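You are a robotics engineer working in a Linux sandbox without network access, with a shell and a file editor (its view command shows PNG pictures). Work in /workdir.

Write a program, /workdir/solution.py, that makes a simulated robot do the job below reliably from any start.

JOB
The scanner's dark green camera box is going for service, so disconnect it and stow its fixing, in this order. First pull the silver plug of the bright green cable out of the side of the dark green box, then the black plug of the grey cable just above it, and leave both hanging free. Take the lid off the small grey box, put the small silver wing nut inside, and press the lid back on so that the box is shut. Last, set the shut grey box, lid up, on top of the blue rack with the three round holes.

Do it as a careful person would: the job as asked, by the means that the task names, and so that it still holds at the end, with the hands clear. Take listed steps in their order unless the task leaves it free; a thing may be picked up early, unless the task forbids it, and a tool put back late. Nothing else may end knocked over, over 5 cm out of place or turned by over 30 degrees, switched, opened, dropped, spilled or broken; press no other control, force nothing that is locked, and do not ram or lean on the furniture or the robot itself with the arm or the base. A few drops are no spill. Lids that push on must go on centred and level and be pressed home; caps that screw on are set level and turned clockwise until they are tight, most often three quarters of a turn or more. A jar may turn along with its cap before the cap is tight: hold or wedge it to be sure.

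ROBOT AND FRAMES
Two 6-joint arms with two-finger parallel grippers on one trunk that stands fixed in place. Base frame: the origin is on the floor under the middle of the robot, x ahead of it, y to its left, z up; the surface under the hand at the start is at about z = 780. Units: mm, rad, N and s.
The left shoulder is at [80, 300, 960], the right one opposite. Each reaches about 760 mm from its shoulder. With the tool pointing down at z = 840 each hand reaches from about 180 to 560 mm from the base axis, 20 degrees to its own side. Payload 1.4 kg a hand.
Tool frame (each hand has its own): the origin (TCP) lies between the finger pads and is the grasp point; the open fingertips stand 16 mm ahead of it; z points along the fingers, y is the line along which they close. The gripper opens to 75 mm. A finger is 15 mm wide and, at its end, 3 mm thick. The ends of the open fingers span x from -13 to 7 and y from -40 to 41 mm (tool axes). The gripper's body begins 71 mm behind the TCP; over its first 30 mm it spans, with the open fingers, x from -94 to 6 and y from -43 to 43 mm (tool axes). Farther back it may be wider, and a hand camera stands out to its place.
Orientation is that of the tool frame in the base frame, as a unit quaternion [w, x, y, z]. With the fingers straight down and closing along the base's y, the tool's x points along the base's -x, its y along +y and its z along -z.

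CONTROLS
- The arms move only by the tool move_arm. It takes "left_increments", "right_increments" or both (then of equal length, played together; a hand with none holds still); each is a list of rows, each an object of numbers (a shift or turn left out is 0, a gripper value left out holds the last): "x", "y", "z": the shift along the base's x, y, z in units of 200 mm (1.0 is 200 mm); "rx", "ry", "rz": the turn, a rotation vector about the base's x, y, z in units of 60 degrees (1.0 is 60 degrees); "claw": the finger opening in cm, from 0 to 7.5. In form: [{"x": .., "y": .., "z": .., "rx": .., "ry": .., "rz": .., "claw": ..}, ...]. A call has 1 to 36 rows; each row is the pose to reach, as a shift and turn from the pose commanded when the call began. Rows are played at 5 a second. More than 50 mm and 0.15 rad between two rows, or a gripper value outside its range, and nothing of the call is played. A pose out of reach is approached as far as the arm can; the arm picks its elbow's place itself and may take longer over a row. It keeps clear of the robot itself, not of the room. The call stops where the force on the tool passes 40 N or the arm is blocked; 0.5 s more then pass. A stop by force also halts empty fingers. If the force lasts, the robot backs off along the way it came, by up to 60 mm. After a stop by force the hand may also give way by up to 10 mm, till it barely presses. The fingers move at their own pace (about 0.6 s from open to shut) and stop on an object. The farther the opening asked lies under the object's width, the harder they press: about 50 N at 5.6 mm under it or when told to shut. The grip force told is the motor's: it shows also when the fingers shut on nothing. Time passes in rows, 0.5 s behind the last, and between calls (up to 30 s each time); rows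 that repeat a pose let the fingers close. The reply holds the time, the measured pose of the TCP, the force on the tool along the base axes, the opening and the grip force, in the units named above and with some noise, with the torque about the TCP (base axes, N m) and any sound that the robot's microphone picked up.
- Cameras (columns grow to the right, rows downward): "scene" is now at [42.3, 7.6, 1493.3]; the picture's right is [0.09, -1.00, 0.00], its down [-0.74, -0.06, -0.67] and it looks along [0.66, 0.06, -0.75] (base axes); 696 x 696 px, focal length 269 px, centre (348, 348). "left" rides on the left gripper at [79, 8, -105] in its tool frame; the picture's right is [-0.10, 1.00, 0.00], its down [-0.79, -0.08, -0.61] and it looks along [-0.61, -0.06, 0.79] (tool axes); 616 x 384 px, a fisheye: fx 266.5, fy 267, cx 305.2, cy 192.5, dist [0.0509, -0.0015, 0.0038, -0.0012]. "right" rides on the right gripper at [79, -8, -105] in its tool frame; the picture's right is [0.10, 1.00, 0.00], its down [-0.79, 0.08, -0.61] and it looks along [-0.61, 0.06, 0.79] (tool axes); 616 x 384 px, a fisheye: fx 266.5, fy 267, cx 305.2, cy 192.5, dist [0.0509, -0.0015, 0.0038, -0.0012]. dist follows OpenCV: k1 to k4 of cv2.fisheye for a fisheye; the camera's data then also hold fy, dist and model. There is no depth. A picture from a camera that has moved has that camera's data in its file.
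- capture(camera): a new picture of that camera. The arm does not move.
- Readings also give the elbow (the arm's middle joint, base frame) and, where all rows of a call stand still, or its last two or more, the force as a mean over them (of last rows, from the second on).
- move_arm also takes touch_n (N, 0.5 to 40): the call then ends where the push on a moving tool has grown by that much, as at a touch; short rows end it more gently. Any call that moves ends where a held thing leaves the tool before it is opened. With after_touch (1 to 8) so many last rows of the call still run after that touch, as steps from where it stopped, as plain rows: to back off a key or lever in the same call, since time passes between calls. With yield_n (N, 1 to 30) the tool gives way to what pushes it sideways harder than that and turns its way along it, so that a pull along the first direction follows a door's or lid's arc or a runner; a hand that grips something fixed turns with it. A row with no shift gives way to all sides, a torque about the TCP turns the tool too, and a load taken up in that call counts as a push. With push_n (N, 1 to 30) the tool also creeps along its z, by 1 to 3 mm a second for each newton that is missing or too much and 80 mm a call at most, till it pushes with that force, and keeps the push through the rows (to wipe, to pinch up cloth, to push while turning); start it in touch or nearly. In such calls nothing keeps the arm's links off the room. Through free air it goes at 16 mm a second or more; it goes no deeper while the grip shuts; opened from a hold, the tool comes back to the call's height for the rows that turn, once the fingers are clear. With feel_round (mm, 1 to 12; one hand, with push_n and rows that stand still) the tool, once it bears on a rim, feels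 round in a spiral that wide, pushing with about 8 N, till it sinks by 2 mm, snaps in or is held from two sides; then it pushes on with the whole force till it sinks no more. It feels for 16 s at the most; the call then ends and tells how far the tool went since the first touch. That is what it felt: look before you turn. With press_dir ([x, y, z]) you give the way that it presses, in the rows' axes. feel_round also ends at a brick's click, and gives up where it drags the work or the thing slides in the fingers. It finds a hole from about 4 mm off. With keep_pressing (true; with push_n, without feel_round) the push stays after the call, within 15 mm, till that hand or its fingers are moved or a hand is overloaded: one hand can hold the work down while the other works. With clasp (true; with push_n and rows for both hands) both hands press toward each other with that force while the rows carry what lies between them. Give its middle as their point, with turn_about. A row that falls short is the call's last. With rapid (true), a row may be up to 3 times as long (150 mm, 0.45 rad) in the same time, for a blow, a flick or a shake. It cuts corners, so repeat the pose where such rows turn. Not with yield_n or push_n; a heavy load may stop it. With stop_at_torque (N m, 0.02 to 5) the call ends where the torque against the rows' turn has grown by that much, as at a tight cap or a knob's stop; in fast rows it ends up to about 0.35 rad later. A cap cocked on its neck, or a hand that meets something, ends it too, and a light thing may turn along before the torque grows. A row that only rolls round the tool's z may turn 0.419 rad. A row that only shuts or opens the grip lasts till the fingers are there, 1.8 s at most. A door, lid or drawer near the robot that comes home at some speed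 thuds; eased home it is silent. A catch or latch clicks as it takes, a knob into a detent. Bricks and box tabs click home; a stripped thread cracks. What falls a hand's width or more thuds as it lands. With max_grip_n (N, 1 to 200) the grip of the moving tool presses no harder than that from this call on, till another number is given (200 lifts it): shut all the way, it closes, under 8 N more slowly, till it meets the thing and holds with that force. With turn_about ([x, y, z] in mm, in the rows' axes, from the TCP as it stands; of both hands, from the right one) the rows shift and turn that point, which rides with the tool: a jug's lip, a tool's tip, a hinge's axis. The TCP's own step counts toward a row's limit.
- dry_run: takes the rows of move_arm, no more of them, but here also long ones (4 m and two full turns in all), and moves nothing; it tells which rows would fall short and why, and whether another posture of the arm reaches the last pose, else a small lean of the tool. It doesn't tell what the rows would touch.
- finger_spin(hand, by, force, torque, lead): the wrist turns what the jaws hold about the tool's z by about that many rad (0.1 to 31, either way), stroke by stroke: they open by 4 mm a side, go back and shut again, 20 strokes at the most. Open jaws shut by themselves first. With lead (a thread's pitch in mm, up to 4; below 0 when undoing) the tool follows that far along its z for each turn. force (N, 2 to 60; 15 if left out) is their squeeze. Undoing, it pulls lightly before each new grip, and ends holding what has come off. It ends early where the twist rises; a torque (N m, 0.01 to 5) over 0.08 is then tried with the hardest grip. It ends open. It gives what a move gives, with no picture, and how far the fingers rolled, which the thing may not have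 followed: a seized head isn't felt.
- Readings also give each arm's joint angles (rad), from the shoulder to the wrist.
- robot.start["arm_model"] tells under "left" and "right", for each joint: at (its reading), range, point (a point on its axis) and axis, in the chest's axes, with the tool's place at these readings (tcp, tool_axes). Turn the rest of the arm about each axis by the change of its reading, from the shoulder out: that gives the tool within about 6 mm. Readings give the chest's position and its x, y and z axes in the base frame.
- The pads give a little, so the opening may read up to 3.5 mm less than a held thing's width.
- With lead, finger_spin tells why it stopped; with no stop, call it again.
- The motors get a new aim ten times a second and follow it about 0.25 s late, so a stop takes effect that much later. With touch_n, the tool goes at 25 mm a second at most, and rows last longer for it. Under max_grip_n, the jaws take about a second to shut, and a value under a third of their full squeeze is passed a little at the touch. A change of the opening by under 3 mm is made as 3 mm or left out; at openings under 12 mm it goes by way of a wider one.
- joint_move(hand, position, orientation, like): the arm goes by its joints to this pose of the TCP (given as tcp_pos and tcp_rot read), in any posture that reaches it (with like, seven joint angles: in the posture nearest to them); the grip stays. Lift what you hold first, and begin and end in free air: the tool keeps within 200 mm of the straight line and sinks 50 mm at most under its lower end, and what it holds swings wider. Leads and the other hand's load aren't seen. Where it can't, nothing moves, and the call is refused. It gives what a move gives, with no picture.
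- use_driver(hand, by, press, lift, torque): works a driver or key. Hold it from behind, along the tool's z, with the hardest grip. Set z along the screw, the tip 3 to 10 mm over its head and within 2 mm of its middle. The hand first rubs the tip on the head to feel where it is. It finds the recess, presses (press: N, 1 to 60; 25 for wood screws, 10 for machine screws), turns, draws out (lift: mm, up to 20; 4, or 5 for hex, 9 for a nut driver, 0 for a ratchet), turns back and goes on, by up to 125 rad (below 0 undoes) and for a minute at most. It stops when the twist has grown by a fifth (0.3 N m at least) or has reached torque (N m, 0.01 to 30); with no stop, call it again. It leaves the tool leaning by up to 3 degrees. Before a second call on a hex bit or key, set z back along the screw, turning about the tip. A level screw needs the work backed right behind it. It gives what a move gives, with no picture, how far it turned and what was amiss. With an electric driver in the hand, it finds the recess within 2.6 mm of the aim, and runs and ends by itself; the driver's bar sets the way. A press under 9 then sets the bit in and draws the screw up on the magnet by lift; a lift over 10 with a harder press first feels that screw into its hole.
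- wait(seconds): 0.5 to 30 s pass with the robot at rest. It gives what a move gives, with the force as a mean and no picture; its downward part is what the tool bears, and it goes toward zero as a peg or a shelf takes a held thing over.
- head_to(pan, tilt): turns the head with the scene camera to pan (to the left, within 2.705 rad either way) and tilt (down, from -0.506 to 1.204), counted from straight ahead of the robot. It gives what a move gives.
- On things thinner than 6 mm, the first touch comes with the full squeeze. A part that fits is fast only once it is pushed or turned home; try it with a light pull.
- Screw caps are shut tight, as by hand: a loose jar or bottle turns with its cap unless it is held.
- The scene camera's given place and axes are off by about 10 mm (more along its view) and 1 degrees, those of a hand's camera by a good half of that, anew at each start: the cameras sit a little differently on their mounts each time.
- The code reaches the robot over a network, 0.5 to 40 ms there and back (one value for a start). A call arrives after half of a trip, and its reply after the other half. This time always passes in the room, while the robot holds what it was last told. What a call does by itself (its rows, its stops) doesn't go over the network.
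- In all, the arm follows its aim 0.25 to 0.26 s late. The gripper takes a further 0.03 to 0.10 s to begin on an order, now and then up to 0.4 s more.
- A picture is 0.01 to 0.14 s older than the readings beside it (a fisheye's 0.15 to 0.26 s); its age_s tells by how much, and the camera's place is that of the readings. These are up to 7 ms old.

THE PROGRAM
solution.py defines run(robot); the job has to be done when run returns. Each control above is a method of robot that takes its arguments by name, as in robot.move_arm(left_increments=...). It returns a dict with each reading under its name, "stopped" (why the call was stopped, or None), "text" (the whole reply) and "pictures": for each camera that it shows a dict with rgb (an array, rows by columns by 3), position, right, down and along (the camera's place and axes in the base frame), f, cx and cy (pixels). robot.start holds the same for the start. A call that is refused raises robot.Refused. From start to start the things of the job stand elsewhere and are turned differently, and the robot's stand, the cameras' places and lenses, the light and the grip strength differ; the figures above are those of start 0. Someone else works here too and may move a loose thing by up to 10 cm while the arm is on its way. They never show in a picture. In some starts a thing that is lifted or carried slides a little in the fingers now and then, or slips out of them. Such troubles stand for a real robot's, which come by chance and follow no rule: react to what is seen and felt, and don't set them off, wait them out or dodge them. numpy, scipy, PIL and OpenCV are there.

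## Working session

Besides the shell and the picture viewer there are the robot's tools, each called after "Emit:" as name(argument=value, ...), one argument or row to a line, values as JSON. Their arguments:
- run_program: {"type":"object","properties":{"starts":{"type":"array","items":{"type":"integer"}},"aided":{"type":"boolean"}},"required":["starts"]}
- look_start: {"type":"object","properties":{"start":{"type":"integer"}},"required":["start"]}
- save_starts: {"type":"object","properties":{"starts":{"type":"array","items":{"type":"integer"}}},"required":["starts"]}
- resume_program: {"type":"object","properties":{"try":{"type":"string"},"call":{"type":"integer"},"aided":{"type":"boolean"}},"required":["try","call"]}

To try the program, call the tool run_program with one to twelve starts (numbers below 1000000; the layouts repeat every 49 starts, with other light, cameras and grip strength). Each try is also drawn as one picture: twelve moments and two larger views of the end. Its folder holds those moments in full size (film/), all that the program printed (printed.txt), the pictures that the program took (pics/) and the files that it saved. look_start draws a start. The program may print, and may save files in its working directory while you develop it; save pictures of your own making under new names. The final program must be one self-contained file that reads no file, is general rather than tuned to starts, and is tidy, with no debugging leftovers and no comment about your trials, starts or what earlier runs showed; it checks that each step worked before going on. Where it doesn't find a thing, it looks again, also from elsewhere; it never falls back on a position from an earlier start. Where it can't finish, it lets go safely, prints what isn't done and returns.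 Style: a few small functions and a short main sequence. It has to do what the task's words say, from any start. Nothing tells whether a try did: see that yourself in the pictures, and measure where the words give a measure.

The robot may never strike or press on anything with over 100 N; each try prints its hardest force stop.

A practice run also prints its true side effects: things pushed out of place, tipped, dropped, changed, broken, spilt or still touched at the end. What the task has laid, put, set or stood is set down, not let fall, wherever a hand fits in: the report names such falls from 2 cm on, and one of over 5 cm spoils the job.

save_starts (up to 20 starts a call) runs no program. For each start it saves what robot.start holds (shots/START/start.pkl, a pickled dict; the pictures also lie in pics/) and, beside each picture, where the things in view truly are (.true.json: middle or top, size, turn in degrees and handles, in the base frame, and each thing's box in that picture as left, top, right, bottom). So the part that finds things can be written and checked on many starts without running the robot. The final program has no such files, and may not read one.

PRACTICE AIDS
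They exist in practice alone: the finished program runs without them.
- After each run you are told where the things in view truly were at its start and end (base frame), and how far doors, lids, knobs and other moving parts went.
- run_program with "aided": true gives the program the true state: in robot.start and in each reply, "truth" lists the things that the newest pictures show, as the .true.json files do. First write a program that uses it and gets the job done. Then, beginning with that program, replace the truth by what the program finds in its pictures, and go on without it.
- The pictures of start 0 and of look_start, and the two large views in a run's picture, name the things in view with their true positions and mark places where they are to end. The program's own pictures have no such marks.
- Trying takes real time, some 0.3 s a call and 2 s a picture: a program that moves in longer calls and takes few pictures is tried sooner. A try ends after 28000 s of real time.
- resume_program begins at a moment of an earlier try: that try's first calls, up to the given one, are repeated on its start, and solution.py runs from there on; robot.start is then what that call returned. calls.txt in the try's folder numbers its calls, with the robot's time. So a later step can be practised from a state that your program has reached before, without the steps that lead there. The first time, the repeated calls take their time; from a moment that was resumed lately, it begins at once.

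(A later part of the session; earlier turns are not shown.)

```bash
cd /workdir; cat src/d_shapes.py src/e_hand.py src/f_table.py src/g_scene.py
```

```text
# ---------------------------------------------------------------- what the things look like

class Thing:
    """A thing: the level of its frame on the table, the room it takes up, its outline from near and
    from afar, and the share of that outline that has to be seen."""

    def __init__(self, name, level, bulk, shape=None, distant=None, proof=0.48):
        self.name, self.level, self.bulk = name, level, np.vstack(bulk)
        self.length, self.shape, self.distant, self.proof = np.ptp(self.bulk[:, 0]), shape, distant or shape, proof


def slab(x, y, z, radius=0):
    """A part of the scanner's head, which is tipped back on its stand."""
    return block(x, z, y, radius)[:, [0, 2, 1]] @ HEAD_TIP.T


def disc(x, radius):
    return block((x - radius, x + radius), (-radius, radius), (0, 0), radius)


def rim(margin):
    return block((-55 - margin, 55 + margin), (-37.5 - margin, 37.5 + margin), (0, 0), 8 + margin / 4)


# The scanner's frame sits in the silver plug, with x into the socket and z up.
HEAD_TIP = turn(y=1) @ turn(x=-11)
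SCANNER = Shape("green", 6,
                (slab((58, 138), (-36.5, -36.5), (-67, 103), 7), -1),
                (np.vstack([slab((39, 233), (-31.5, 34), (-91, 126), 13), slab((44, 228), (-36.5, 34), (-86, 121), 8),
                            slab((263, 263), (-31.5, 34), (-51, 86))]), 1))
# Its head, its cables, its neck and its post.
SCANNER_BULK = np.vstack([lattice((20, 265), (-37, 170), (-91, 130), step=20) @ HEAD_TIP.T,
                          lattice((-50, 10), (20, 120), (-50, 60), step=20),
                          lattice((30, 245), (20, 190), (-200, -91), step=20),
                          lattice((85, 190), (60, 170), (-446, -200), step=20)])
# Where each plug is gripped, and the way from there to where its short cable lets it hang clear of the sockets.
PLUGS = {"silver": (HEAD_TIP @ [-2, 0, 0], [-16, 20, -35]), "black": (HEAD_TIP @ [4, 0, 43], [-17, 40, -25])}

# The frames of the box and of its lid sit in the middle of the rim, with x along the handle.
RIM = TABLE + 45
PLATE = block((-57, 57), (-39.5, 39.5), (2.5, 2.5))
HANDLE = block((-4, 4), (5.3, 19.7), (-24.2, 24.2), 1.5)[:, [2, 0, 1]]
WALLS = block((-55, 55), (-37.5, 37.5), (-44.5, 0), 8)
LID = Thing("lid", TABLE, [HANDLE[::5], lattice((-57, 57), (-40, 40), (0, 0))],
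            Shape("tone", 3, (HANDLE, 0), (PLATE, 1)), Shape("tone", 3, (PLATE, 1)), proof=0.6)
SHUT_BOX = Thing("box", RIM, [LID.bulk, lattice((-55, 55), (-38, 38), (-45, -12))],
                 *(Shape("tone", 3, *lid.parts, (WALLS, 0)) for lid in (LID.shape, LID.distant)))
SIDES = np.array([[55, 38, 0], [-55, 38, 0], [-55, -38, 0]])
OPEN_BOX = Thing("open box", RIM, [pieces(SIDES * side, 6)[:, 0] - UP * z for z in range(0, 45, 8) for side in (1, -1)],
                 *(Shape("tone", 3, (rim(inner), -1), (rim(outer), 1), (WALLS * [1, 1, 1.04], 0))
                   for inner, outer in ((-2.5, 0), (-4, 1))))
NUT = Thing("wing nut", TABLE, [lattice((-19, 19), (-6, 6), (0, 19))])

# The rack's frame sits in the middle of its top plate; the webs between the holes can bear the box.
SHELF = 46
HOLES = [(disc(x, 54), -1) for x in (-122, 0, 122)]
EARS = [lattice((x, x + 8), (-45, 45), (0, 55)) for x in (-190, 182)]
RACK = Thing("rack", TABLE + SHELF, [lattice((-190, 190), (-67, 67), (-SHELF, 0)), *EARS],
             Shape("green", 6, *HOLES, (block((-189.5, 189.5), (-67, 67), (-1, 0)), 1)), proof=0.35)
WEBS = (-61, 61)

# Outlines of the left hand's open fingers as its camera sees them, in the tool frame.
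FINGERS = (np.array([[7.1, -61.7, -61.1], [7.8, -61, -55.2], [7.6, -55.9, -42.6], [7.6, -44.3, -15],
                     [7.3, -39.2, 12.3], [7.7, -36.6, 11.9], [2.6, -37.1, 13.3], [-4, -36.9, 12.6],
                     [-18.8, -37.2, -4], [-40.5, -38.7, -28.6]]),
           np.array([[-46.3, 39.3, -32.5], [-18.4, 37.3, -1.2], [-4.8, 37.2, 13.4], [4.7, 37.4, 15],
                     [7.7, 37.9, 11.9], [7.5, 39.3, 11.9], [6.9, 45, -14.9], [6.6, 60.1, -52.8], [6.8, 60.1, -68.3]]))

# The gripper's body, the wrist and the camera.
PALM = np.vstack([lattice((-94, 6), (-60, 60), (-100, -71), step=30),
                  lattice((-90, 0), (-40, 40), (-275, -125), step=40),
                  lattice((64, 94), (-23, 23), (-120, -90), step=25)])


def gripper(opening=75):
    """The room that a hand takes up."""
    outlines = [pieces(finger - [0, np.sign(finger[0, 1]) * (75 - opening) / 2, 0], 8)[:, 0] for finger in FINGERS]
    return np.vstack([PALM, *outlines])


OPEN_HAND = gripper()


# ---------------------------------------------------------------- hands

class Hand(Arm):
    """An arm with its load and its camera, whose place on the gripper is found from the open fingers in its picture."""

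    def __init__(self, robot, side, errors):
        super().__init__(robot, side, errors)
        self.sign = 1 if side == "left" else -1
        self.fingers = [finger[::self.sign] * [1, self.sign, 1] for finger in FINGERS]
        self.load, self.held = None, np.eye(4)
        picture = robot.start["pictures"][side]
        self.mount = inv(self.pose) @ View(picture).pose
        self.camera, self.certainty = self.mount, 0.0
        self.calibrate(picture)

    def calibrate(self, picture):
        fingers, certainty = fit(View(picture, self.mount), Outline(self.fingers), np.eye(4), (5, 5, 5, 0.5, 0.5, 0.5))
        if certainty > self.certainty:
            self.camera, self.certainty = inv(fingers) @ self.mount, certainty

    def look(self):
        """A new view, in which the fingers are blanked."""
        self.read(self.robot.wait(seconds=0.5))
        picture = self.robot.capture(camera=self.side)["pictures"][self.side]
        if self.width > 74.5 and self.certainty < 0.9:
            self.calibrate(picture)
        fingers = [finger - [0, np.sign(finger[0, 1]) * (75 - self.width) / 2, 0] for finger in self.fingers]
        return View(picture, self.pose @ self.camera).without(*(place(self.pose, finger) for finger in fingers))

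    def sight(self, thing, pose, shape=None):
        """Looks at a thing that should have the given pose, and learns from it where the hand truly is."""
        view = self.look()
        seen, quality = fit(view, shape or thing.shape, pose, np.repeat([1, 1 / 3], 3) * self.doubt, searches=14)
        shift, twist = change(pose, seen)
        if quality < thing.proof or norm(shift) > 4.5 * self.doubt or norm(twist) > 1.2 * self.doubt:
            raise Failed(f"the {thing.name} is not where it was seen")
        self.correct(pose @ inv(seen) @ self.pose)
        self.errors.append(change(self.told, self.pose)[0])
        self.doubt, view.pose = 8, self.pose @ self.camera
        return view

    def close_on(self, thing, held, widths):
        if not widths[0] < self.grip(0) < widths[1]:
            raise Failed(f"the fingers missed the {thing.name}")
        self.load, self.held = thing, held

    def lift(self):
        self.move(self.within_reach(raised(self.pose, 25)), 10)

    def check_load(self):
        if self.width < 1:
            raise Failed(f"the {self.load.name} slipped from the fingers")

    def look_past_lid(self):
        """Sees how the lid lies in the fingers now; gives the view with the lid blanked."""
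        view = self.look()
        self.check_load()
        seen, quality = fit(view, LID.shape, self.pose @ self.held, (3,) * 6)
        if quality > 0.55:
            self.held = inv(self.pose) @ seen
        return view.without(place(self.pose @ self.held, block((-59, 59), (-41.5, 41.5), (-2, 3))))

    def spread(self, opening):
        """Opens the fingers; if they jam between the box's walls, they grip again and try a little higher."""
        self.grip(opening)
        for _ in range(3):
            if self.width < opening - 0.8:
                self.grip(0)
                self.reach(raised(self.pose, 5), 6, 2)
                self.grip(opening)

    def release(self, opening=75):
        """Eases off, opens the fingers and draws them out; near the table the hand then rises."""
        self.move(self.pose)
        self.spread(opening)
        self.load, back = None, self.pose @ frame([0, 0, -30])
        for pose in (back, raised(back, 40) if back[2, 3] < TABLE + 250 else back @ frame([0, 0, -30])):
            self.move(self.within_reach(pose), 12)


# ---------------------------------------------------------------- finding things

class Surface:
    """The table in a view: where it is bare, its outline, each pixel's tone against it, and what is pale on it."""

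    def __init__(self, view, seeds):
        tone = np.log(np.nan_to_num(view.channels["tone"], nan=1e-3)).astype(np.float32)
        grey = ~view.colours["blue"] & ~view.colours["red"] & np.isfinite(view.channels["tone"])
        even = grey & (cv2.morphologyEx(tone, cv2.MORPH_GRADIENT, np.ones((3, 3))) < 0.1)
        parts = labelled(cv2.erode(np.uint8(even), np.ones((3, 3))))
        votes = np.bincount(map_coordinates(parts, view.project(seeds).T[::-1], order=0), minlength=2)
        main = parts == 1 + np.argmax(votes[1:])
        shade = (np.bincount(parts.ravel(), tone.ravel()) / np.bincount(parts.ravel()))[parts] - tone[main].mean()
        alike = (parts > 0) & (-0.45 < shade) & (shade < 0.25)
        joined = labelled(alike | cv2.dilate(solid(view.colours["blue"]), np.ones((17, 17))))   # across the rack
        self.view, self.bare = view, alike & (joined == joined[main][0])
        self.whole = filled(self.bare.shape, [np.argwhere(self.bare)[:, ::-1]])
        self.tone = tone - cv2.blur(tone * self.bare, (91, 91)) / (cv2.blur(np.float32(self.bare), (91, 91)) + 1e-6)
        self.pale = self.whole & grey & (self.tone > 0.22)

    def beside(self, poses):
        """Mask of the table without the things that have been found."""
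        things = [self.view.project(place(pose, thing.bulk)) for thing, pose in poses.items()]
        return self.whole & ~filled(self.whole.shape, things, 3)

    def guesses(self, thing, found):
        mask = self.view.colours["blue"] if thing is RACK else self.pale
        for patch in blobs(cv2.morphologyEx(np.uint8(mask), cv2.MORPH_CLOSE, np.ones((3, 3))), 100):
            level = standing(thing, frame(self.view.hit(patch.mean(0), thing.level + SHELF)), found)[2, 3]
            guess, size = footprint(self.view.hit(patch, level))
            if 0.5 < size / thing.length < 2.5 and in_range(thing, guess):
                spare = (size - thing.length) / 2 * (size > 1.6 * thing.length)   # two things may form one patch
                for angle, x in itertools.product((0, 90, 45, 135) if spare else (0, 90), sorted({-spare, spare})):
                    yield guess @ frame([x, 0, 0], turn(z=angle))

    def plausible(self, thing, pose):
        """Whether the thing would be in range at this pose and has its colour there."""
        mask = self.pale if thing in (LID, SHUT_BOX) else ~self.view.colours["red"]
        top = place(pose, lattice((-48, 48), (-30, 30), (2, 2), step=6))
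        return in_range(thing, pose) and self.at(mask, top).mean() > 0.8

    def locate(self, things, known):
        """Poses of all the things, or None; each is first sought where it is known to have been."""
        found = {}
        for thing in things:
            fits, spread = [], thing.length / 10
            last = [standing(thing, known[thing], found)] if thing in known else []
            for guess in itertools.chain(last, self.guesses(thing, found)):
                pose, quality = fit(self.view, thing.distant, guess, (spread, spread, 1, 0.5, 0.5, 10))
                if self.plausible(thing, pose) and (LID not in found or norm(change(pose, found[LID])[0][:2]) > 70):
                    fits.append((pose, quality))
                if best(fits)[1] > 0.8:
                    break
            pose, quality = best(fits)
            if quality < thing.proof + 0.1:
                return None
            found[thing] = standing(thing, pose, found)
        return found

    def patches(self, mask):
        """Pixels, tones, pose and length of each patch of a mask."""
        return [(patch, sample(self.tone, patch), *footprint(self.view.hit(patch, TABLE + 8)))
                for patch in blobs(mask, 20)]

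    def clutter(self, found):
        """Points over the large things that are on the table besides those found."""
        patches = self.patches(solid(self.beside(found) & ~self.bare))
        large = [patch[::7] for patch, tones, _, size in patches if np.ptp(tones) > 0.4 and size > 80]
        layers = [self.view.hit(patch, TABLE) + UP * height for patch in large for height in (0, 25, 50, 70)]
        return np.vstack([np.empty((0, 3)), *layers])

    def specks(self, found, least=20):
        """Poses of the small things with bare table round them that may be the nut, the darkest first."""
        beside, large = self.beside(found), np.zeros(self.bare.shape, np.uint8)
        for patch, _, _, size in self.patches(beside & (abs(self.tone) > 0.2)):
            large[patch[:, 1], patch[:, 0]] = size > 70
        rest = self.patches(solid(beside & ~self.bare & (cv2.dilate(large, np.ones((5, 5))) == 0)))
        return [upright(pose, TABLE) for _, tones, pose, size in sorted(rest, key=lambda patch: patch[1].min())
                if np.ptp(tones) > 0.3 and (tones.min() < -0.1 or size > 38) and least < size < 80
                and np.mean(self.at(self.bare, place(pose, disc(0, 40)))) > 0.4]

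    def at(self, mask, points):
        return sample(np.float32(mask), self.view.project(points)) > 0.5

    def hidden(self, box):
        """Places behind the shut box where the nut could lie unseen."""
        points = self.view.hit(self.view.project(place(box, lattice((-60, 60), (-45, 45), (3, 3)))), TABLE)
        return [frame(point) for point in points if (abs(place(inv(box), point))[:2] > [60, 45]).any()]

    def spots(self):
        """Places on the table, well away from its edges."""
        points = lattice((150, 750), (-700, 700), (TABLE, TABLE), step=25)
        around = points + [[80 * turn(z=angle)[:, 0]] for angle in range(0, 360, 45)]
        return points[self.at(self.whole, around).all(0)]


def in_range(thing, pose):
    """Whether some part of the thing is near enough to a shoulder to be handled."""
    return norm([pose[0, 3], abs(pose[1, 3])] - SHOULDER) < 680 + thing.length / 2


def standing(thing, pose, found):
    """The pose set upright on what is under it: the rack or the table."""
    on_rack = RACK in found and (abs(place(inv(found[RACK]), pose[:3, 3]))[:2] < RACK.bulk.max(0)[:2]).all()
    return upright(pose, thing.level + SHELF * on_rack)


def footprint(points):
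    """Pose and length of the least rectangle round level points."""
    middle, sides, angle = cv2.minAreaRect(np.float32(points[:, :2]))
    return frame([*middle, points[0, 2]], turn(z=angle + 90 * (sides[1] > sides[0]))), max(sides)


def find_scanner(view):
    for patch in blobs(view.colours["green"], 1500):
        ray = view.rays(patch.mean(0))
        distance = np.sqrt(27000 / len(patch)) * view.focal[0] / (ray @ view.pose[:3, 2]) ** 1.5
        middles = [frame(view.pose[:3, 3] + ray * distance, turn(z=bearing(ray) - angle)) for angle in (20, 45, 70)]
        guesses = [middle @ frame([-125, 5, -35]) for middle in middles]
        pose, quality = best(fit(view, SCANNER, guess, (20, 20, 15, 0.5, 0.5, 8)) for guess in guesses)
        if quality > 0.55:
            return pose
    return None


def rack_moved(view, rack):
    """Whether blue shows next to the rack's place, however much of it an arm hides."""
    inner, outer = (filled(view.rgb.shape[:2], [view.project(place(rack, RACK.bulk))], margin) for margin in (2, 30))
    return (view.colours["blue"] & outer & ~inner).sum() > 70


def glint(view, box):
    """How much the plainest small bright spot stands out on what is seen of the open box's floor."""
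    tone = np.log(cv2.GaussianBlur(view.rgb.mean(2), (0, 0), 1) + 10)
    mouth, floor = (filled(tone.shape, [view.project(place(box, ring))]) for ring in (rim(-8), rim(-7) - 40 * UP))
    spots = cv2.morphologyEx(tone, cv2.MORPH_TOPHAT, np.ones((9, 9)))
    return spots[mouth & floor & np.isfinite(view.channels["tone"])].max(initial=0)


def find_bore(view, near, span):
    """Pose of an upright nut near a point, by its dark bore and the wings on either side, and how plain the bore is."""
    light = np.log(cv2.GaussianBlur(view.rgb, (0, 0), 1) + 10) + 0 * view.channels["tone"][..., None]

    def at(points, colour):
        return sample(light[..., colour], view.project(points))

    def wings(yaw):
        return np.nan_to_num(abs([-0.5, 1, -0.5] @ at(bore + strips @ turn(z=yaw).T, 1))).mean()

    points = lattice((-span, span), (-span, span), (9, 9), step=1) + near
    ring = [turn(z=angle)[:, 0] for angle in range(0, 360, 45)]
    rises = np.nan_to_num([at(points + 5 * out, 2) - at(points + 1.5 * out, 2) for out in ring])
    scores = np.sort(rises, 0)[:3].mean(0) * (unit(view.pose[:3, 3] - points)[:, 2] > 0.4)
    bore = points[np.argmax(scores)]
    strips = np.array([[[side * (8 + step), y, 2.3 + 0.9 * step] for step in range(9) for side in (1, -1)]
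                       for y in (-2.4, 0, 2.4)])
    return frame(bore - 9 * UP, turn(z=max(range(0, 180, 4), key=wings))), scores.max()


def find_nut(view, near, span):
    """Pose of the nut near a point, with its wings along x, or None; it is known by its size or by a plain bore."""
    pose, score = find_bore(view, near, span)
    specks = Surface(view, lattice((-60, 60), (-60, 60), (0, 0)) + near).specks({}, least=27)
    if score > (0.3 if any(norm(change(speck, pose)[0]) < 15 for speck in specks) else 0.55):
        return pose
    return next((speck for speck in specks if norm(speck[:3, 3] - near) < span + 10), None)


# ---------------------------------------------------------------- the scene

class Scene:
    """The robot and what it knows of the things round it, in the frame of its head camera."""

    def __init__(self, robot):
        errors = [np.zeros(3)]   # how far a hand was from its reading, each time that it sighted a thing
        self.robot, self.hands = robot, [Hand(robot, side, errors) for side in ("left", "right")]
        self.scanner, self.poses, self.specks = None, {}, []
        self.clutter = self.spots = np.empty((0, 3))
        self.loose = set()   # the plugs, the lid and the nut, once they have been taken from their places

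    def nearest(self, pose):
        return min(self.hands, key=lambda hand: hand.distance_to(pose))

    def other(self, hand):
        return self.hands[hand is self.hands[0]]

    def box(self):
        return self.poses.get(SHUT_BOX, self.poses.get(OPEN_BOX))

    def ahead(self):
        """The direction that runs across the table, away from the robot."""
        return bearing(self.scanner[:3, 0]) + 30

    def apron(self):
        """Points of the table in front of the scanner."""
        below_plugs = frame([*self.scanner[:2, 3], TABLE], turn(z=self.ahead()))
        return place(below_plugs, lattice((-280, -100), (-350, 0), (0, 0)))

    def look(self, pan, tilt=0.85):
        self.robot.head_to(pan=float(np.radians(pan)), tilt=tilt)
        self.robot.wait(seconds=0.5)
        return View(self.robot.capture(camera="scene")["pictures"]["scene"])

    def parked(self, hand):
        return abs(hand.yaw() - self.ahead() - 85 * hand.sign) < 5

    def park(self, *hands):
        for hand in hands or self.hands:
            if not self.parked(hand):
                hand.fold(self.ahead() + 85 * hand.sign)
            if hand.width < 74.5:
                hand.grip(75)

    def surfaces(self):
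        """The table as the head sees it past the parked arms, then as each hand sees it."""
        self.park()
        for pan in (0, -15):
            yield Surface(self.look(self.ahead() + pan), self.apron())
        for hand in self.hands:
            hand.fold(hand.yaw_to(self.apron().mean(0)) + 15 * hand.sign)
            view = hand.look()
            self.park(hand)
            yield Surface(view, self.apron())

    def take_in(self, surface):
        """Notes where everything is, if the rack, the box and its lid are all to be seen."""
        opened = LID in self.loose and surface.locate((RACK, LID, OPEN_BOX), self.poses)
        found = opened or surface.locate((RACK, SHUT_BOX), self.poses)
        if found:
            self.poses, self.spots, self.clutter = found, surface.spots(), surface.clutter(found)
            self.specks = [speck for speck in surface.specks(found) if in_range(NUT, speck)]
            if SHUT_BOX in found and not any(norm(change(self.box(), speck)[0]) < 300 for speck in self.specks):
                self.specks += surface.hidden(self.box())
            apron = cKDTree(self.apron())
            self.specks.sort(key=lambda speck: apron.query(speck[:3, 3])[0] > 200)
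        return bool(found)

    def survey(self):
        if not any(self.take_in(surface) for surface in self.surfaces()):
            raise Failed("the box, its lid or the rack is not to be seen")

    def room(self, *ignored):
        things = [place(pose, thing.bulk) for thing, pose in self.poses.items() if thing not in ignored]
        specks = [place(speck, NUT.bulk * [1, 3, 1]) for speck in self.specks if NUT not in ignored]
        return Room(np.vstack([place(self.scanner, SCANNER_BULK), self.clutter, *things, *specks]))


class Room(cKDTree):
    """Points of all that is in the way."""

    def crowding(self, pose, bulk):
        """A cost that grows as something comes close."""
        return 400 / (1 + self.query(place(pose, bulk), distance_upper_bound=80)[0].min(initial=80))

    def cheapest(self, plans, opening=75):
        """Picks among plans: each has a cost of its own, the (hand, pose) pairs it needs, and what to return."""
        bulk, lowest, choice = gripper(opening), np.inf, None
        for cost, stances, result in sorted(plans, key=lambda plan: plan[0]):
            for hand, pose in stances:
                cost += hand.strain(pose) + self.crowding(pose, bulk) if cost < lowest else 0
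            if cost < lowest and all(hand.reaches(raised(pose, up)) for hand, pose in stances for up in (10, 0)):
                lowest, choice = cost, result
        if choice is None:
            raise Failed("it is out of reach")
        return choice
```

```bash
cd /workdir; cat src/h_moves.py src/i_plugs.py src/j_box.py src/k_run.py
```

```text
# ---------------------------------------------------------------- handling

def handle(yaw, lean):
    """The tool's pose on the lid's handle: at its ends for yaw 90 or 270, across it for 0 or 180."""
    return frame([0, 0, 13], pointing(yaw, lean)) @ frame([0, 0, -8.5])


def travel(scene, hand, goal):
    """Takes a hand and its load to a pose, no higher than it must to pass over the things on the way."""
    if scene.parked(hand):
        hand.fold(hand.yaw_to(goal[:3, 3]))
    room, goal = scene.room(hand.load), hand.within_reach(goal)
    bulk = np.vstack([gripper(hand.width), place(hand.held, hand.load.bulk)]) if hand.load else gripper(hand.width)

    def ends(rise):
        level = max(hand.pose[2, 3], goal[2, 3]) + rise
        return [hand.within_reach(raised(end, level - end[2, 3] if hand.load else rise)) for end in (hand.pose, goal)]

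    def cost(rise):
        start, end = ends(rise)
        return rise / 3 + max(room.crowding(hand.between(start, end, part), bulk) for part in np.linspace(0, 1, 20))

    for pose in ends(min(range(0, 130, 15), key=cost)):
        hand.move(pose, 20 if hand.load else 40)
    hand.reach(goal, 20)


def take(scene, hand, thing, yaw, lean):
    """Grips the lid's handle."""
    pose = scene.poses[thing]
    travel(scene, hand, raised(pose @ handle(yaw, min(lean, 30)), 60))
    hand.sight(thing, pose)
    hand.reach(hand.within_reach(raised(pose @ handle(yaw, min(lean, 40)), 30)), 20)
    hand.sight(thing, pose)
    hand.reach(raised(pose @ handle(yaw, lean), 20), 20)
    hand.reach(pose @ handle(yaw, lean), 8)
    hand.close_on(thing, inv(hand.pose) @ pose, (44, 54) if yaw % 180 else (3, 14))


def stands_open(scene, hand):
    """Holds the lid above the box's place and looks whether the box stands there, open, or has come along."""
    box = scene.box()
    hand.reach(hand.within_reach(raised(box @ inv(hand.held), 35)), 12)
    seen, quality = fit(hand.look_past_lid(), OPEN_BOX.shape, box, (10, 10, 4, 0.05, 0.05, 5))
    if quality > (0.5 if LID in scene.loose else 0.7):
        box = upright(seen, RIM)
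        hand.correct(box @ inv(seen) @ hand.pose)
        hand.load, scene.poses = LID, {RACK: scene.poses[RACK], OPEN_BOX: box, LID: scene.poses.get(LID, box)}
        scene.loose.add(LID)
        return True
    return False


def set_down(scene, hand, pose):
    """Carries the load to a pose and lowers it until it bears."""
    travel(scene, hand, raised(pose @ inv(hand.held), 25))
    hand.check_load()
    hand.lower(pose @ inv(hand.held))
    scene.poses[hand.load] = pose


def let_go(scene):
    """After a mishap: empty hands draw back, and what is still held is put back where it was."""
    for hand in sorted(scene.hands, key=lambda hand: bool(hand.load)):
        if hand.load and hand.grip(0) > 1:
            set_down(scene, hand, scene.poses[hand.load])
        if not scene.parked(hand):
            hand.release(min(hand.width + 25, 75))
        hand.forget()
        scene.park(hand)


def let_go_here(scene):
    """As let_go, but a load is set down right below the hand."""
    for hand in scene.hands:
        if hand.load:
            scene.poses[hand.load] = standing(hand.load, hand.pose @ hand.held, scene.poses)
    let_go(scene)


# ---------------------------------------------------------------- the plugs

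def see_scanner(scene):
    others = (scene.look(pan, 0.6) for pan in (0, 45, -45))
    views = itertools.chain([View(scene.robot.start["pictures"]["scene"])], others)
    scene.scanner = next((pose for pose in map(find_scanner, views) if pose is not None), None)
    if scene.scanner is None:
        raise Failed("the camera box is not to be seen")


def reach_plug(hand, scanner, spot, slack):
    """Brings the open fingers round a plug; gives the scanner's pose as the hand has seen it."""
    def stretch(pose):
        return max(515, hand.stretch(scanner @ pose), hand.stretch(scanner @ shifted(pose, slack)))

    grasps = [frame(spot, turn(x=tip) @ pointing(yaw, 90, -90)) for tip in (-11, 0, 12) for yaw in (48, 60)]
    grasp = min(grasps, key=stretch)
    if hand.pose[2, 3] < 1100:
        hand.fold(hand.yaw_to(place(scanner, [-10, -125, 0])))
    for standoff, spread in (([-10, -125, 0], 12), ([-32, -36, 7], 5)):
        hand.reach(scanner @ shifted(grasp, standoff))
        scanner, quality = fit(hand.look(), SCANNER, scanner, (spread,) * 3 + (spread / 4,) * 3)
        if quality < 0.45:
            raise Failed("the hand does not see the camera box")
    hand.grip(38)
    hand.reach(scanner @ grasp, 10)
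    return scanner


def draw_plug(hand, scanner, slack):
    """Pulls the gripped plug straight out, harder and harder; it is free if it can then be carried aside."""
    start, out = hand.pose, -scanner[:3, 0]
    for pull in range(0, 28, 3):
        hand.move(shifted(start, out * 18), 4, out * pull)
        if change(start, hand.pose)[0] @ out > 12:
            hand.move(hand.within_reach(shifted(start, scanner[:3, :3] @ slack)), 10)
            return hand.width > 10 and norm(np.cross(change(start, hand.pose)[0], out)) > 12
    return False


def unplug(scene, name):
    """Takes a plug from its socket and lets it go where its cable hangs slack."""
    hand, (spot, slack) = scene.nearest(scene.scanner), PLUGS[name]
    scanner = reach_plug(hand, scene.scanner, spot, slack)
    freed = name in scene.loose
    if hand.grip(0) > 10:
        scene.loose.add(name)
        freed = draw_plug(hand, scanner, slack)
    hand.release(38)
    if not freed:
        raise Failed("the plug did not come out")


# ---------------------------------------------------------------- the box and the nut

def brace(helper, gap=0.0):
    """The pose, in the box's frame, in which a shut hand bears on the box's end wall."""
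    fingertip = frame([-55 - gap, 0, -22], pointing(0, 55, 90 * helper.sign))
    return frame(rotation=turn(z=90 - 90 * helper.sign)) @ fingertip @ frame([0, 0, -15])


def opening_plans(scene, room):
    """Ways to grip the box and to stand it where the other hand can brace it."""
    box = scene.poses[SHUT_BOX]
    for hand, point in itertools.product(scene.hands, scene.spots):
        helper = scene.other(hand)
        spot = frame([*point[:2], RIM], turn(z=helper.yaw_to(point) + 90 - 90 * helper.sign))
        cost = (2 * room.crowding(spot, SHUT_BOX.bulk) + norm(change(box, spot)[0]) / 150
                + max(helper.distance_to(spot) - 580, 0) / 25 + 2 * (hand is not scene.nearest(scene.poses[RACK])))
        for yaw, lean in itertools.product((90, 270), (10, 20, 30, 40, 50)):
            stances = [(helper, spot @ brace(helper)), (hand, box @ handle(yaw, lean)),
                       (hand, spot @ handle(90, lean)), (helper, spot @ brace(helper, 45))]
            yield cost + (lean / 10 - 2) ** 2, stances, (hand, yaw, lean, spot)


def prise(scene, hand):
    """The other hand holds the box down by the friction on its wall while this one pulls the lid up."""
    helper, box, grasp = scene.other(hand), hand.pose @ hand.held, hand.pose
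    helper.forget(doubt=16)
    travel(scene, helper, raised(box @ brace(helper, 50), 75))
    helper.sight(SHUT_BOX, box, SHUT_BOX.distant)
    helper.grip(0)
    stance, hand.heard = box @ brace(helper), ""
    helper.reach(box @ brace(helper, 8), 10, 2)
    helper.move(stance, 4)
    with suppress(Failed):
        for push in itertools.takewhile(lambda _: "pop" not in hand.heard, (4, 7, *range(9, 19))):
            force, tip = box[:3, :3] @ [helper.sign, 0, -0.52] * push, place(stance, [0, 0, 15])
            play({hand: hand.aim_for(grasp, -force, tip), helper: helper.aim_for(stance, force, tip)}, 5)
    if "pop" in hand.heard:
        scene.loose.add(LID)
    play({hand: hand.aim_for(raised(grasp, 35)), helper: helper.aim_for(stance @ frame([0, 0, -60]))}, 10)
    helper.move(raised(stance @ frame([0, 0, -90]), 30), 20)
    helper.forget()
    scene.park(helper)


def lid_plans(scene, hand, room):
    for point, aside in itertools.product(scene.spots, (0, -30, 30)):
        spot = frame([*point[:2], LID.level], turn(z=hand.yaw_to(point) + aside + 90 - bearing(hand.held[1, :3])))
        cost = 3 * room.crowding(spot, LID.bulk) + norm(point - hand.pose[:3, 3]) / 100
        yield cost, [(hand, spot @ inv(hand.held))], spot


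def open_box(scene):
    """Takes the lid off and lays it on the table."""
    scene.survey()
    if LID in scene.poses:
        return
    room = scene.room(SHUT_BOX)
    hand, yaw, lean, spot = room.cheapest(opening_plans(scene, room))
    scene.poses[SHUT_BOX] = scene.poses[SHUT_BOX] @ frame(rotation=turn(z=yaw - 90))
    take(scene, hand, SHUT_BOX, 90, lean)
    if not stands_open(scene, hand):
        set_down(scene, hand, spot)
        hand.move(raised(hand.pose, 2))
        prise(scene, hand)
        if not stands_open(scene, hand):
            raise Failed("the lid stayed on")
    room = scene.room(LID)
    set_down(scene, hand, room.cheapest(lid_plans(scene, hand, room)))
    hand.release()


def hover(scene, hand, pose):
    travel(scene, hand, frame([*pose[:2, 3], TABLE + 115], pointing(hand.yaw_to(pose[:3, 3]), 10)))


def peer(scene, hand):
    """Looks into the open box and tells whether a small thing stands out on its floor."""
    box = scene.poses[OPEN_BOX]
    scene.park(scene.other(hand))
    hover(scene, hand, box)
    return glint(hand.sight(OPEN_BOX, box), box) > 0.33


def stowed(scene):
    scene.survey()
    return OPEN_BOX in scene.poses and peer(scene, scene.nearest(scene.poses[OPEN_BOX]))


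def carrier(scene, pose):
    """The hand to fetch something from a pose: by choice one that reaches the box too."""
    return min(scene.hands, key=lambda hand: max(hand.distance_to(pose), min(hand.distance_to(scene.box()), 630)))


def seek_nut(scene):
    """Looks closely at one speck after another; gives the hand that has found the nut, and the nut's pose."""
    for surface in scene.surfaces():
        if scene.take_in(surface) and OPEN_BOX in scene.poses:
            for speck in scene.specks[:3]:
                hand = carrier(scene, speck)
                peer(scene, hand)
                hover(scene, hand, speck)
                nut = find_nut(hand.look(), speck[:3, 3], 40)
                if nut is not None:
                    return hand, nut
                scene.park(hand)
    raise Failed("the wing nut is not to be seen")


def pinch(yaw, lean):
    """The tool's pose on the nut, with the fingertips just off the table."""
    return frame([0, 0, 7], pointing(yaw, lean)) @ frame([0, 0, -12])


def nut_plans(scene, hand, room):
    """Ways to grip the nut and to stand it in the box or, if that is too far, where the other hand can fetch it."""
    beds = [(0, raised(scene.box(), -43))]
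    if hand.distance_to(scene.box()) > 600 and hand is not scene.nearest(scene.box()):
        beds.append((60, min(map(frame, scene.spots), key=lambda spot: room.crowding(spot, NUT.bulk) + max(
            either.distance_to(spot) for either in scene.hands) / 10)))
    turns = {0: 0, 15: 1, 165: 1, 30: 3, 150: 3, 90: 6}
    for yaw, flip, lean in itertools.product(turns, (0, 180), (5, 15, 25, 33, 40)):
        grasp = pinch(yaw + flip, lean)
        pick = scene.poses[NUT] @ grasp
        cost = turns[yaw] + (lean / 10 - 1.5) ** 2 + room.crowding(pick, gripper(52)) / 2
        angles = (-15, 0, 15, 165, 180, 195) if yaw == 90 else range(0, 360, 15)   # a wide grip fits lengthwise only
        for (extra, spot), angle in itertools.product(beds, angles):
            bed = spot @ frame(rotation=turn(z=angle))
            yield cost + extra, [(hand, pick), (hand, bed @ grasp)], (grasp, bed)


def carry_nut(scene):
    """Finds the nut, picks it up and sets it down again; tells whether that was in the box."""
    hand, nut = seek_nut(scene)
    room, scene.poses[NUT] = scene.room(NUT), nut
    grasp, bed = room.cheapest(nut_plans(scene, hand, room), 25)
    travel(scene, hand, raised(nut @ grasp, 55))
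    seen = find_nut(hand.look(), nut[:3, 3], 20)
    if seen is None:
        raise Failed("the wing nut is not where it was seen")
    nut[:3, 3] = seen[:3, 3]
    hand.grip(52)
    hand.reach(raised(nut @ grasp, 22), 15, 2)
    hand.lower(nut @ grasp, 1)
    hand.close_on(NUT, inv(grasp), (1, 42))
    scene.loose.add(NUT)
    hand.lift()
    set_down(scene, hand, bed)
    hand.release(hand.width + 12)
    return bed[2, 3] > TABLE


def stow_nut(scene):
    if NUT in scene.loose and stowed(scene):
        return
    if not (any(carry_nut(scene) for _ in scene.hands) and stowed(scene)):
        raise Failed("the wing nut is not in the box")


def handholds(scene, thing, leans):
    """Ways to grip the handle: cost, the hand with its pose, and the arguments for take."""
    for hand, yaw, lean in itertools.product(scene.hands, (90, 270, 0, 180), leans):
        pose = scene.poses[thing] @ handle(yaw, lean)
        if hand.at_ease(pose):
            yield (lean / 10 - 2) ** 2 + 6 * (yaw % 180 == 0), (hand, pose), (hand, yaw, lean)


def moving_plans(scene, thing, goal):
    """Ways to bring a thing to a pose by the handle, either way round."""
    for cost, stance, (hand, yaw, lean) in handholds(scene, thing, (10, 20, 30, 40, 50)):
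        for seat in (goal, goal @ frame(rotation=turn(z=180))):
            yield cost, [stance, (hand, seat @ handle(yaw, lean))], (hand, yaw, lean, seat)


def press_lid(scene, hand):
    """Lays the lid on the rim and presses on its middle, harder and harder until it snaps in or begins to slide."""
    box, hand.heard = scene.poses[OPEN_BOX], ""
    seat = box @ inv(hand.held)
    hand.reach(raised(seat, 10), 6, 1.2)
    sag = hand.sag
    hand.reach(raised(seat, 2), 6, 1.2)
    with suppress(Failed):
        for push in (2, *range(4, 29, 4)):
            if "snap" not in hand.heard and norm(change(hand.pose, seat)[0][:2]) < 7:
                play({hand: hand.aim_for(seat, -UP * push, box[:3, 3])}, 6)
    hand.sag = sag
    hand.move(seat, 8)
    if "snap" in hand.heard:
        scene.loose.discard(LID)


def shut_box(scene):
    """Fetches the lid, sets it on the box centred and level, presses it home and tries it by lifting."""
    scene.survey()
    lid, box = (LID, OPEN_BOX) if LID in scene.poses else (SHUT_BOX, SHUT_BOX)
    hand, yaw, lean, seat = scene.room(lid, box).cheapest(moving_plans(scene, lid, scene.poses[box]))
    take(scene, hand, lid, yaw, lean)
    if lid is LID:
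        scene.poses[box] = seat
        hand.lift()
        travel(scene, hand, raised(seat @ inv(hand.held), 35))
    presses = 0
    while stands_open(scene, hand) and presses < 4:
        press_lid(scene, hand)
        presses += 1
    if hand.load is LID and LID in scene.loose:
        raise Failed("the lid did not go home")
    scene.loose.discard(LID)
    hand.load, scene.poses = SHUT_BOX, {RACK: scene.poses[RACK], SHUT_BOX: scene.box()}
    set_down(scene, hand, scene.box())
    hand.release()


def present_box(scene):
    """Stands the box where the hand that is nearest to the rack can take it with a straight wrist."""
    taker, room = scene.nearest(scene.poses[RACK]), scene.room(SHUT_BOX)
    hand = scene.nearest(scene.box())
    spots = [frame([*point[:2], RIM], turn(z=taker.yaw_to(point) - 90)) for point in scene.spots]
    spot = room.cheapest((2 * room.crowding(spot, SHUT_BOX.bulk) + abs(taker.distance_to(spot) - 480) / 10,
                          [(taker, spot @ handle(90, 64))], spot) for spot in spots if hand.distance_to(spot) < 600)
    hand, yaw, lean, seat = room.cheapest(moving_plans(scene, SHUT_BOX, spot))
    take(scene, hand, SHUT_BOX, yaw, lean)
    hand.lift()
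    set_down(scene, hand, seat)
    hand.release()


def shelving_plans(scene):
    """Ways to stand the box on a web of the rack: by choice lengthwise across it, and tipped only to gain reach."""
    places = list(itertools.product(WEBS, range(-36, 37, 12), range(0, 360, 10)))
    for cost, stance, (hand, yaw, lean) in handholds(scene, SHUT_BOX, (10, 20, 30, 40, 48, 56, 64)):
        for (web, aside, angle), tip in itertools.product(places, (0, 7, 14) if lean > 60 else (0,)):
            tipped = turn(*turn(z=yaw)[:, 1] * -tip)
            spot = scene.poses[RACK] @ frame([web, aside, RIM - TABLE], turn(z=angle) @ tipped)
            if np.cos(np.radians(bearing(spot[:3, 0]) + yaw - hand.yaw_to(spot[:3, 3]))) > 0.7:
                yield (cost + aside ** 2 / 40 + 5 * np.cos(np.radians(angle)) ** 2 + 4 * tip,
                       [(hand, spot @ handle(yaw, lean)), stance], (hand, yaw, lean, spot))


def plan_shelving(scene):
    """If no hand can bring the box from where it stands to the rack, the box is moved first."""
    scene.survey()
    with suppress(Failed):
        return scene.room(SHUT_BOX).cheapest(shelving_plans(scene))
    present_box(scene)
    scene.survey()
    return scene.room(SHUT_BOX).cheapest(shelving_plans(scene))


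def on_web(scene, box):
    x, y, _ = place(inv(scene.poses[RACK]), box[:3, 3])
    return abs(y) < 47 and min(abs(x - web) for web in WEBS) < 22


def shelve_box(scene):
    """The empty hand first learns where it truly is above the rack; then it fetches the box and stands it there."""
    hand, yaw, lean, spot = plan_shelving(scene)
    rack, grasp = scene.poses[RACK], handle(yaw, lean)
    travel(scene, hand, raised(spot @ grasp, 50))
    hand.sight(RACK, rack)
    spot, learnt = hand.within_reach(spot @ grasp) @ inv(grasp), (hand.offset, hand.bias)
    if not on_web(scene, spot):
        raise Failed("the rack is out of reach")
    take(scene, hand, SHUT_BOX, yaw, lean)
    hand.lift()
    hand.assume(*learnt)
    travel(scene, hand, raised(spot @ inv(hand.held), 25))
    if rack_moved(scene.look(scene.ahead()), rack):
        raise Failed("the rack is not where it was seen")
    set_down(scene, hand, spot)
    hand.release()
    scene.survey()
    if not on_web(scene, scene.box()):
        raise Failed("the box does not stand well on the rack")


# ---------------------------------------------------------------- the job

TRIES = 8
STEPS = [("find the camera box", see_scanner),
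         ("pull the silver plug", lambda scene: unplug(scene, "silver")),
         ("pull the black plug", lambda scene: unplug(scene, "black")),
         ("take the lid off the box", open_box),
         ("put the wing nut in the box", stow_nut),
         ("press the lid on", shut_box),
         ("set the box on the rack", shelve_box)]


def attempt(scene, what, step):
    try:
        step(scene)
        return True
    except (Failed, scene.robot.Refused) as trouble:
        print(f"Could not {what}: {trouble}")
        return False


def persist(scene, what, step):
    """Tries a step until it has worked, with the hands emptied and drawn back after each failure."""
    for _ in range(TRIES):
        if attempt(scene, what, step):
            return True
        ways = (let_go, let_go, let_go_here)
        if scene.scanner is not None and not any(attempt(scene, "let go", way) for way in ways):
            break
    return False


def run(robot):
    scene = Scene(robot)
    for done, (what, step) in enumerate(STEPS):
        if not persist(scene, what, step):
            print("Not done:", "; ".join(what for what, _ in STEPS[done:]))
            return
    print("The job is done.")
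```

Emit:
run_program(
  starts=[35,36,37,38],
  aided=false,
)

```text
start 35: the program ran to its end; ended at 354 s after 256 calls; force stops 0; side effects: none; picture: runs/068_start35/film.png
truly, at the start (base frame, mm): data plug middle [650.0, 226.0, 1226.0], turned -120.0 degrees; trigger plug middle [659.0, 231.0, 1268.0], turned -120.0 degrees; parts box middle [460.0, -15.0, 802.0], turned -90.0 degrees; wing nut middle [541.0, 189.0, 790.0], turned 160.0 degrees; blue component rack middle [619.0, -190.0, 830.0], turned 97.0 degrees; parts box lid middle [460.0, 435.0, 835.0], turned -90.0 degrees; parts box middle [460.0, 435.0, 802.0], turned -90.0 degrees; parts box lid middle [460.0, -15.0, 835.0], turned -90.0 degrees; black scanner lead middle [762.0, 447.0, 937.0]; spray can button middle [655.0, 615.0, 927.0], slid to -0.0 (shut 0.0, open 4.0); matting spray can middle [655.0, 615.0, 848.0], turned -90.0 degrees; black link cable middle [707.0, 389.0, 1161.0]; green data cable middle [654.0, 291.0, 1241.0]
truly, at the end (base frame, mm): data plug middle [653.0, 245.0, 1178.0], turned -128.0 degrees; trigger plug middle [655.0, 250.0, 1232.0], turned -126.0 degrees; parts box middle [629.0, -251.0, 848.0], turned -174.0 degrees; blue component rack middle [619.0, -190.0, 830.0], turned 97.0 degrees; gauge block middle [420.0, 770.0, 794.0], turned -85.0 degrees; parts box lid middle [460.0, 435.0, 835.0], turned -90.0 degrees
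truly, parts that move: spray can button slides from 0 (shut) to 4 (open) mm: -0 at the start, -0 to -0 on the way, -0 at the end; camera box data socket slides from 0 (shut) to 0 (open) mm: -0 at the start, -0 to -0 on the way, 0 at the end; camera box trigger socket slides from 0 (shut) to 0 (open) mm: 0 at the start, 0 to 0 on the way, 0 at the end
The job is done.

start 36: the program ran to its end; ended at 438 s after 275 calls; force stops 0; side effects: none; picture: runs/068_start36/film.png
truly, at the start (base frame, mm): data plug middle [650.0, 226.0, 1226.0], turned -120.0 degrees; trigger plug middle [659.0, 231.0, 1268.0], turned -120.0 degrees; parts box middle [460.0, 64.0, 802.0], turned -90.0 degrees; wing nut middle [439.0, 231.0, 790.0], turned -140.0 degrees; blue component rack middle [738.0, -34.0, 830.0], turned 13.0 degrees; parts box lid middle [460.0, 514.0, 835.0], turned -90.0 degrees; parts box middle [460.0, 514.0, 802.0], turned -90.0 degrees; parts box lid middle [460.0, 64.0, 835.0], turned -90.0 degrees; black scanner lead middle [762.0, 447.0, 937.0]; spray can button middle [655.0, 615.0, 927.0], slid to -0.0 (shut 0.0, open 4.0); matting spray can middle [655.0, 615.0, 848.0], turned -90.0 degrees; black link cable middle [707.0, 389.0, 1161.0]; green data cable middle [654.0, 291.0, 1241.0]; camera box data socket middle [679.0, 209.0, 1226.0], slid to -0.0 (shut 0.0, open 0.0)
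truly, at the end (base frame, mm): data plug middle [653.0, 245.0, 1178.0], turned -128.0 degrees; trigger plug middle [657.0, 249.0, 1233.0], turned -124.0 degrees; parts box middle [679.0, -39.0, 848.0], turned -128.0 degrees; blue component rack middle [738.0, -34.0, 830.0], turned 13.0 degrees; parts box lid middle [460.0, 514.0, 835.0], turned -90.0 degrees; gauge block middle [420.0, 770.0, 794.0], turned -85.0 degrees; parts box middle [460.0, 514.0, 802.0], turned -90.0 degrees; gauge block middle [420.0, 835.0, 791.0], turned -89.0 degrees; gauge block tray middle [420.0, 835.0, 784.0], turned -90.0 degrees
truly, parts that move: spray can button slides from 0 (shut) to 4 (open) mm: -0 at the start, -0 to -0 on the way, -0 at the end; camera box data socket slides from 0 (shut) to 0 (open) mm: -0 at the start, -0 to -0 on the way, 0 at the end; camera box trigger socket slides from 0 (shut) to 0 (open) mm: 0 at the start, 0 to 0 on the way, 0 at the end; calibrate key slides from 0 (shut) to 3 (open) mm: -0 at the start, -0 to -0 on the way, -0 at the end
The job is done.

start 37: the program ran to its end; ended at 332 s after 247 calls; force stops 0; side effects: none; picture: runs/068_start37/film.png
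truly, at the start (base frame, mm): data plug middle [650.0, 176.0, 1226.0], turned -120.0 degrees; trigger plug middle [659.0, 181.0, 1268.0], turned -120.0 degrees; parts box middle [460.0, -254.0, 802.0], turned -90.0 degrees; wing nut middle [539.0, -169.0, 790.0], turned 90.0 degrees; blue component rack middle [732.0, -291.0, 830.0], turned 7.0 degrees; parts box lid middle [460.0, -254.0, 835.0], turned -90.0 degrees; parts box lid middle [460.0, 196.0, 835.0], turned -90.0 degrees; parts box middle [460.0, 196.0, 802.0], turned -90.0 degrees; matting spray can middle [655.0, 565.0, 848.0], turned -90.0 degrees; spray can button middle [655.0, 565.0, 927.0], slid to -0.0 (shut 0.0, open 4.0); black scanner lead middle [762.0, 397.0, 937.0]; black link cable middle [707.0, 339.0, 1161.0]; gauge block middle [420.0, 720.0, 794.0], turned -85.0 degrees; green data cable middle [654.0, 241.0, 1241.0]
truly, at the end (base frame, mm): data plug middle [653.0, 195.0, 1178.0], turned -128.0 degrees; trigger plug middle [656.0, 200.0, 1232.0], turned -125.0 degrees; parts box middle [674.0, -300.0, 848.0], turned -81.0 degrees; wing nut middle [675.0, -302.0, 840.0], turned 96.0 degrees; blue component rack middle [732.0, -291.0, 830.0], turned 7.0 degrees; gauge block middle [420.0, 720.0, 794.0], turned -85.0 degrees; gauge block middle [420.0, 785.0, 791.0], turned -89.0 degrees; gauge block tray middle [420.0, 785.0, 784.0], turned -90.0 degrees
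truly, parts that move: spray can button slides from 0 (shut) to 4 (open) mm: -0 at the start, -0 to -0 on the way, -0 at the end; camera box data socket slides from 0 (shut) to 0 (open) mm: -0 at the start, -0 to -0 on the way, -0 at the end; camera box trigger socket slides from 0 (shut) to 0 (open) mm: 0 at the start, 0 to 0 on the way, 0 at the end
The job is done.

start 38: the program ran to its end; ended at 419 s after 278 calls; force stops 0; side effects: none; picture: runs/068_start38/film.png
truly, at the start (base frame, mm): data plug middle [700.0, 226.0, 1226.0], turned -120.0 degrees; trigger plug middle [709.0, 231.0, 1268.0], turned -120.0 degrees; parts box middle [510.0, 37.0, 802.0], turned -90.0 degrees; wing nut middle [540.0, 237.0, 790.0], turned -37.0 degrees; blue component rack middle [727.0, -186.0, 830.0], turned -76.0 degrees; parts box lid middle [510.0, 487.0, 835.0], turned -90.0 degrees; parts box middle [510.0, 487.0, 802.0], turned -90.0 degrees; parts box lid middle [510.0, 37.0, 835.0], turned -90.0 degrees; spray can button middle [705.0, 615.0, 927.0], slid to -0.0 (shut 0.0, open 4.0); matting spray can middle [705.0, 615.0, 848.0], turned -90.0 degrees; black scanner lead middle [812.0, 447.0, 937.0]
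truly, at the end (base frame, mm): data plug middle [703.0, 245.0, 1178.0], turned -129.0 degrees; trigger plug middle [700.0, 255.0, 1227.0], turned -136.0 degrees; parts box middle [715.0, -125.0, 848.0], turned -167.0 degrees; blue component rack middle [727.0, -186.0, 830.0], turned -76.0 degrees
truly, parts that move: spray can button slides from 0 (shut) to 4 (open) mm: -0 at the start, -0 to -0 on the way, -0 at the end; camera box data socket slides from 0 (shut) to 0 (open) mm: -0 at the start, -0 to -0 on the way, 0 at the end; camera box trigger socket slides from 0 (shut) to 0 (open) mm: 0 at the start, 0 to 0 on the way, 0 at the end
The job is done.
```

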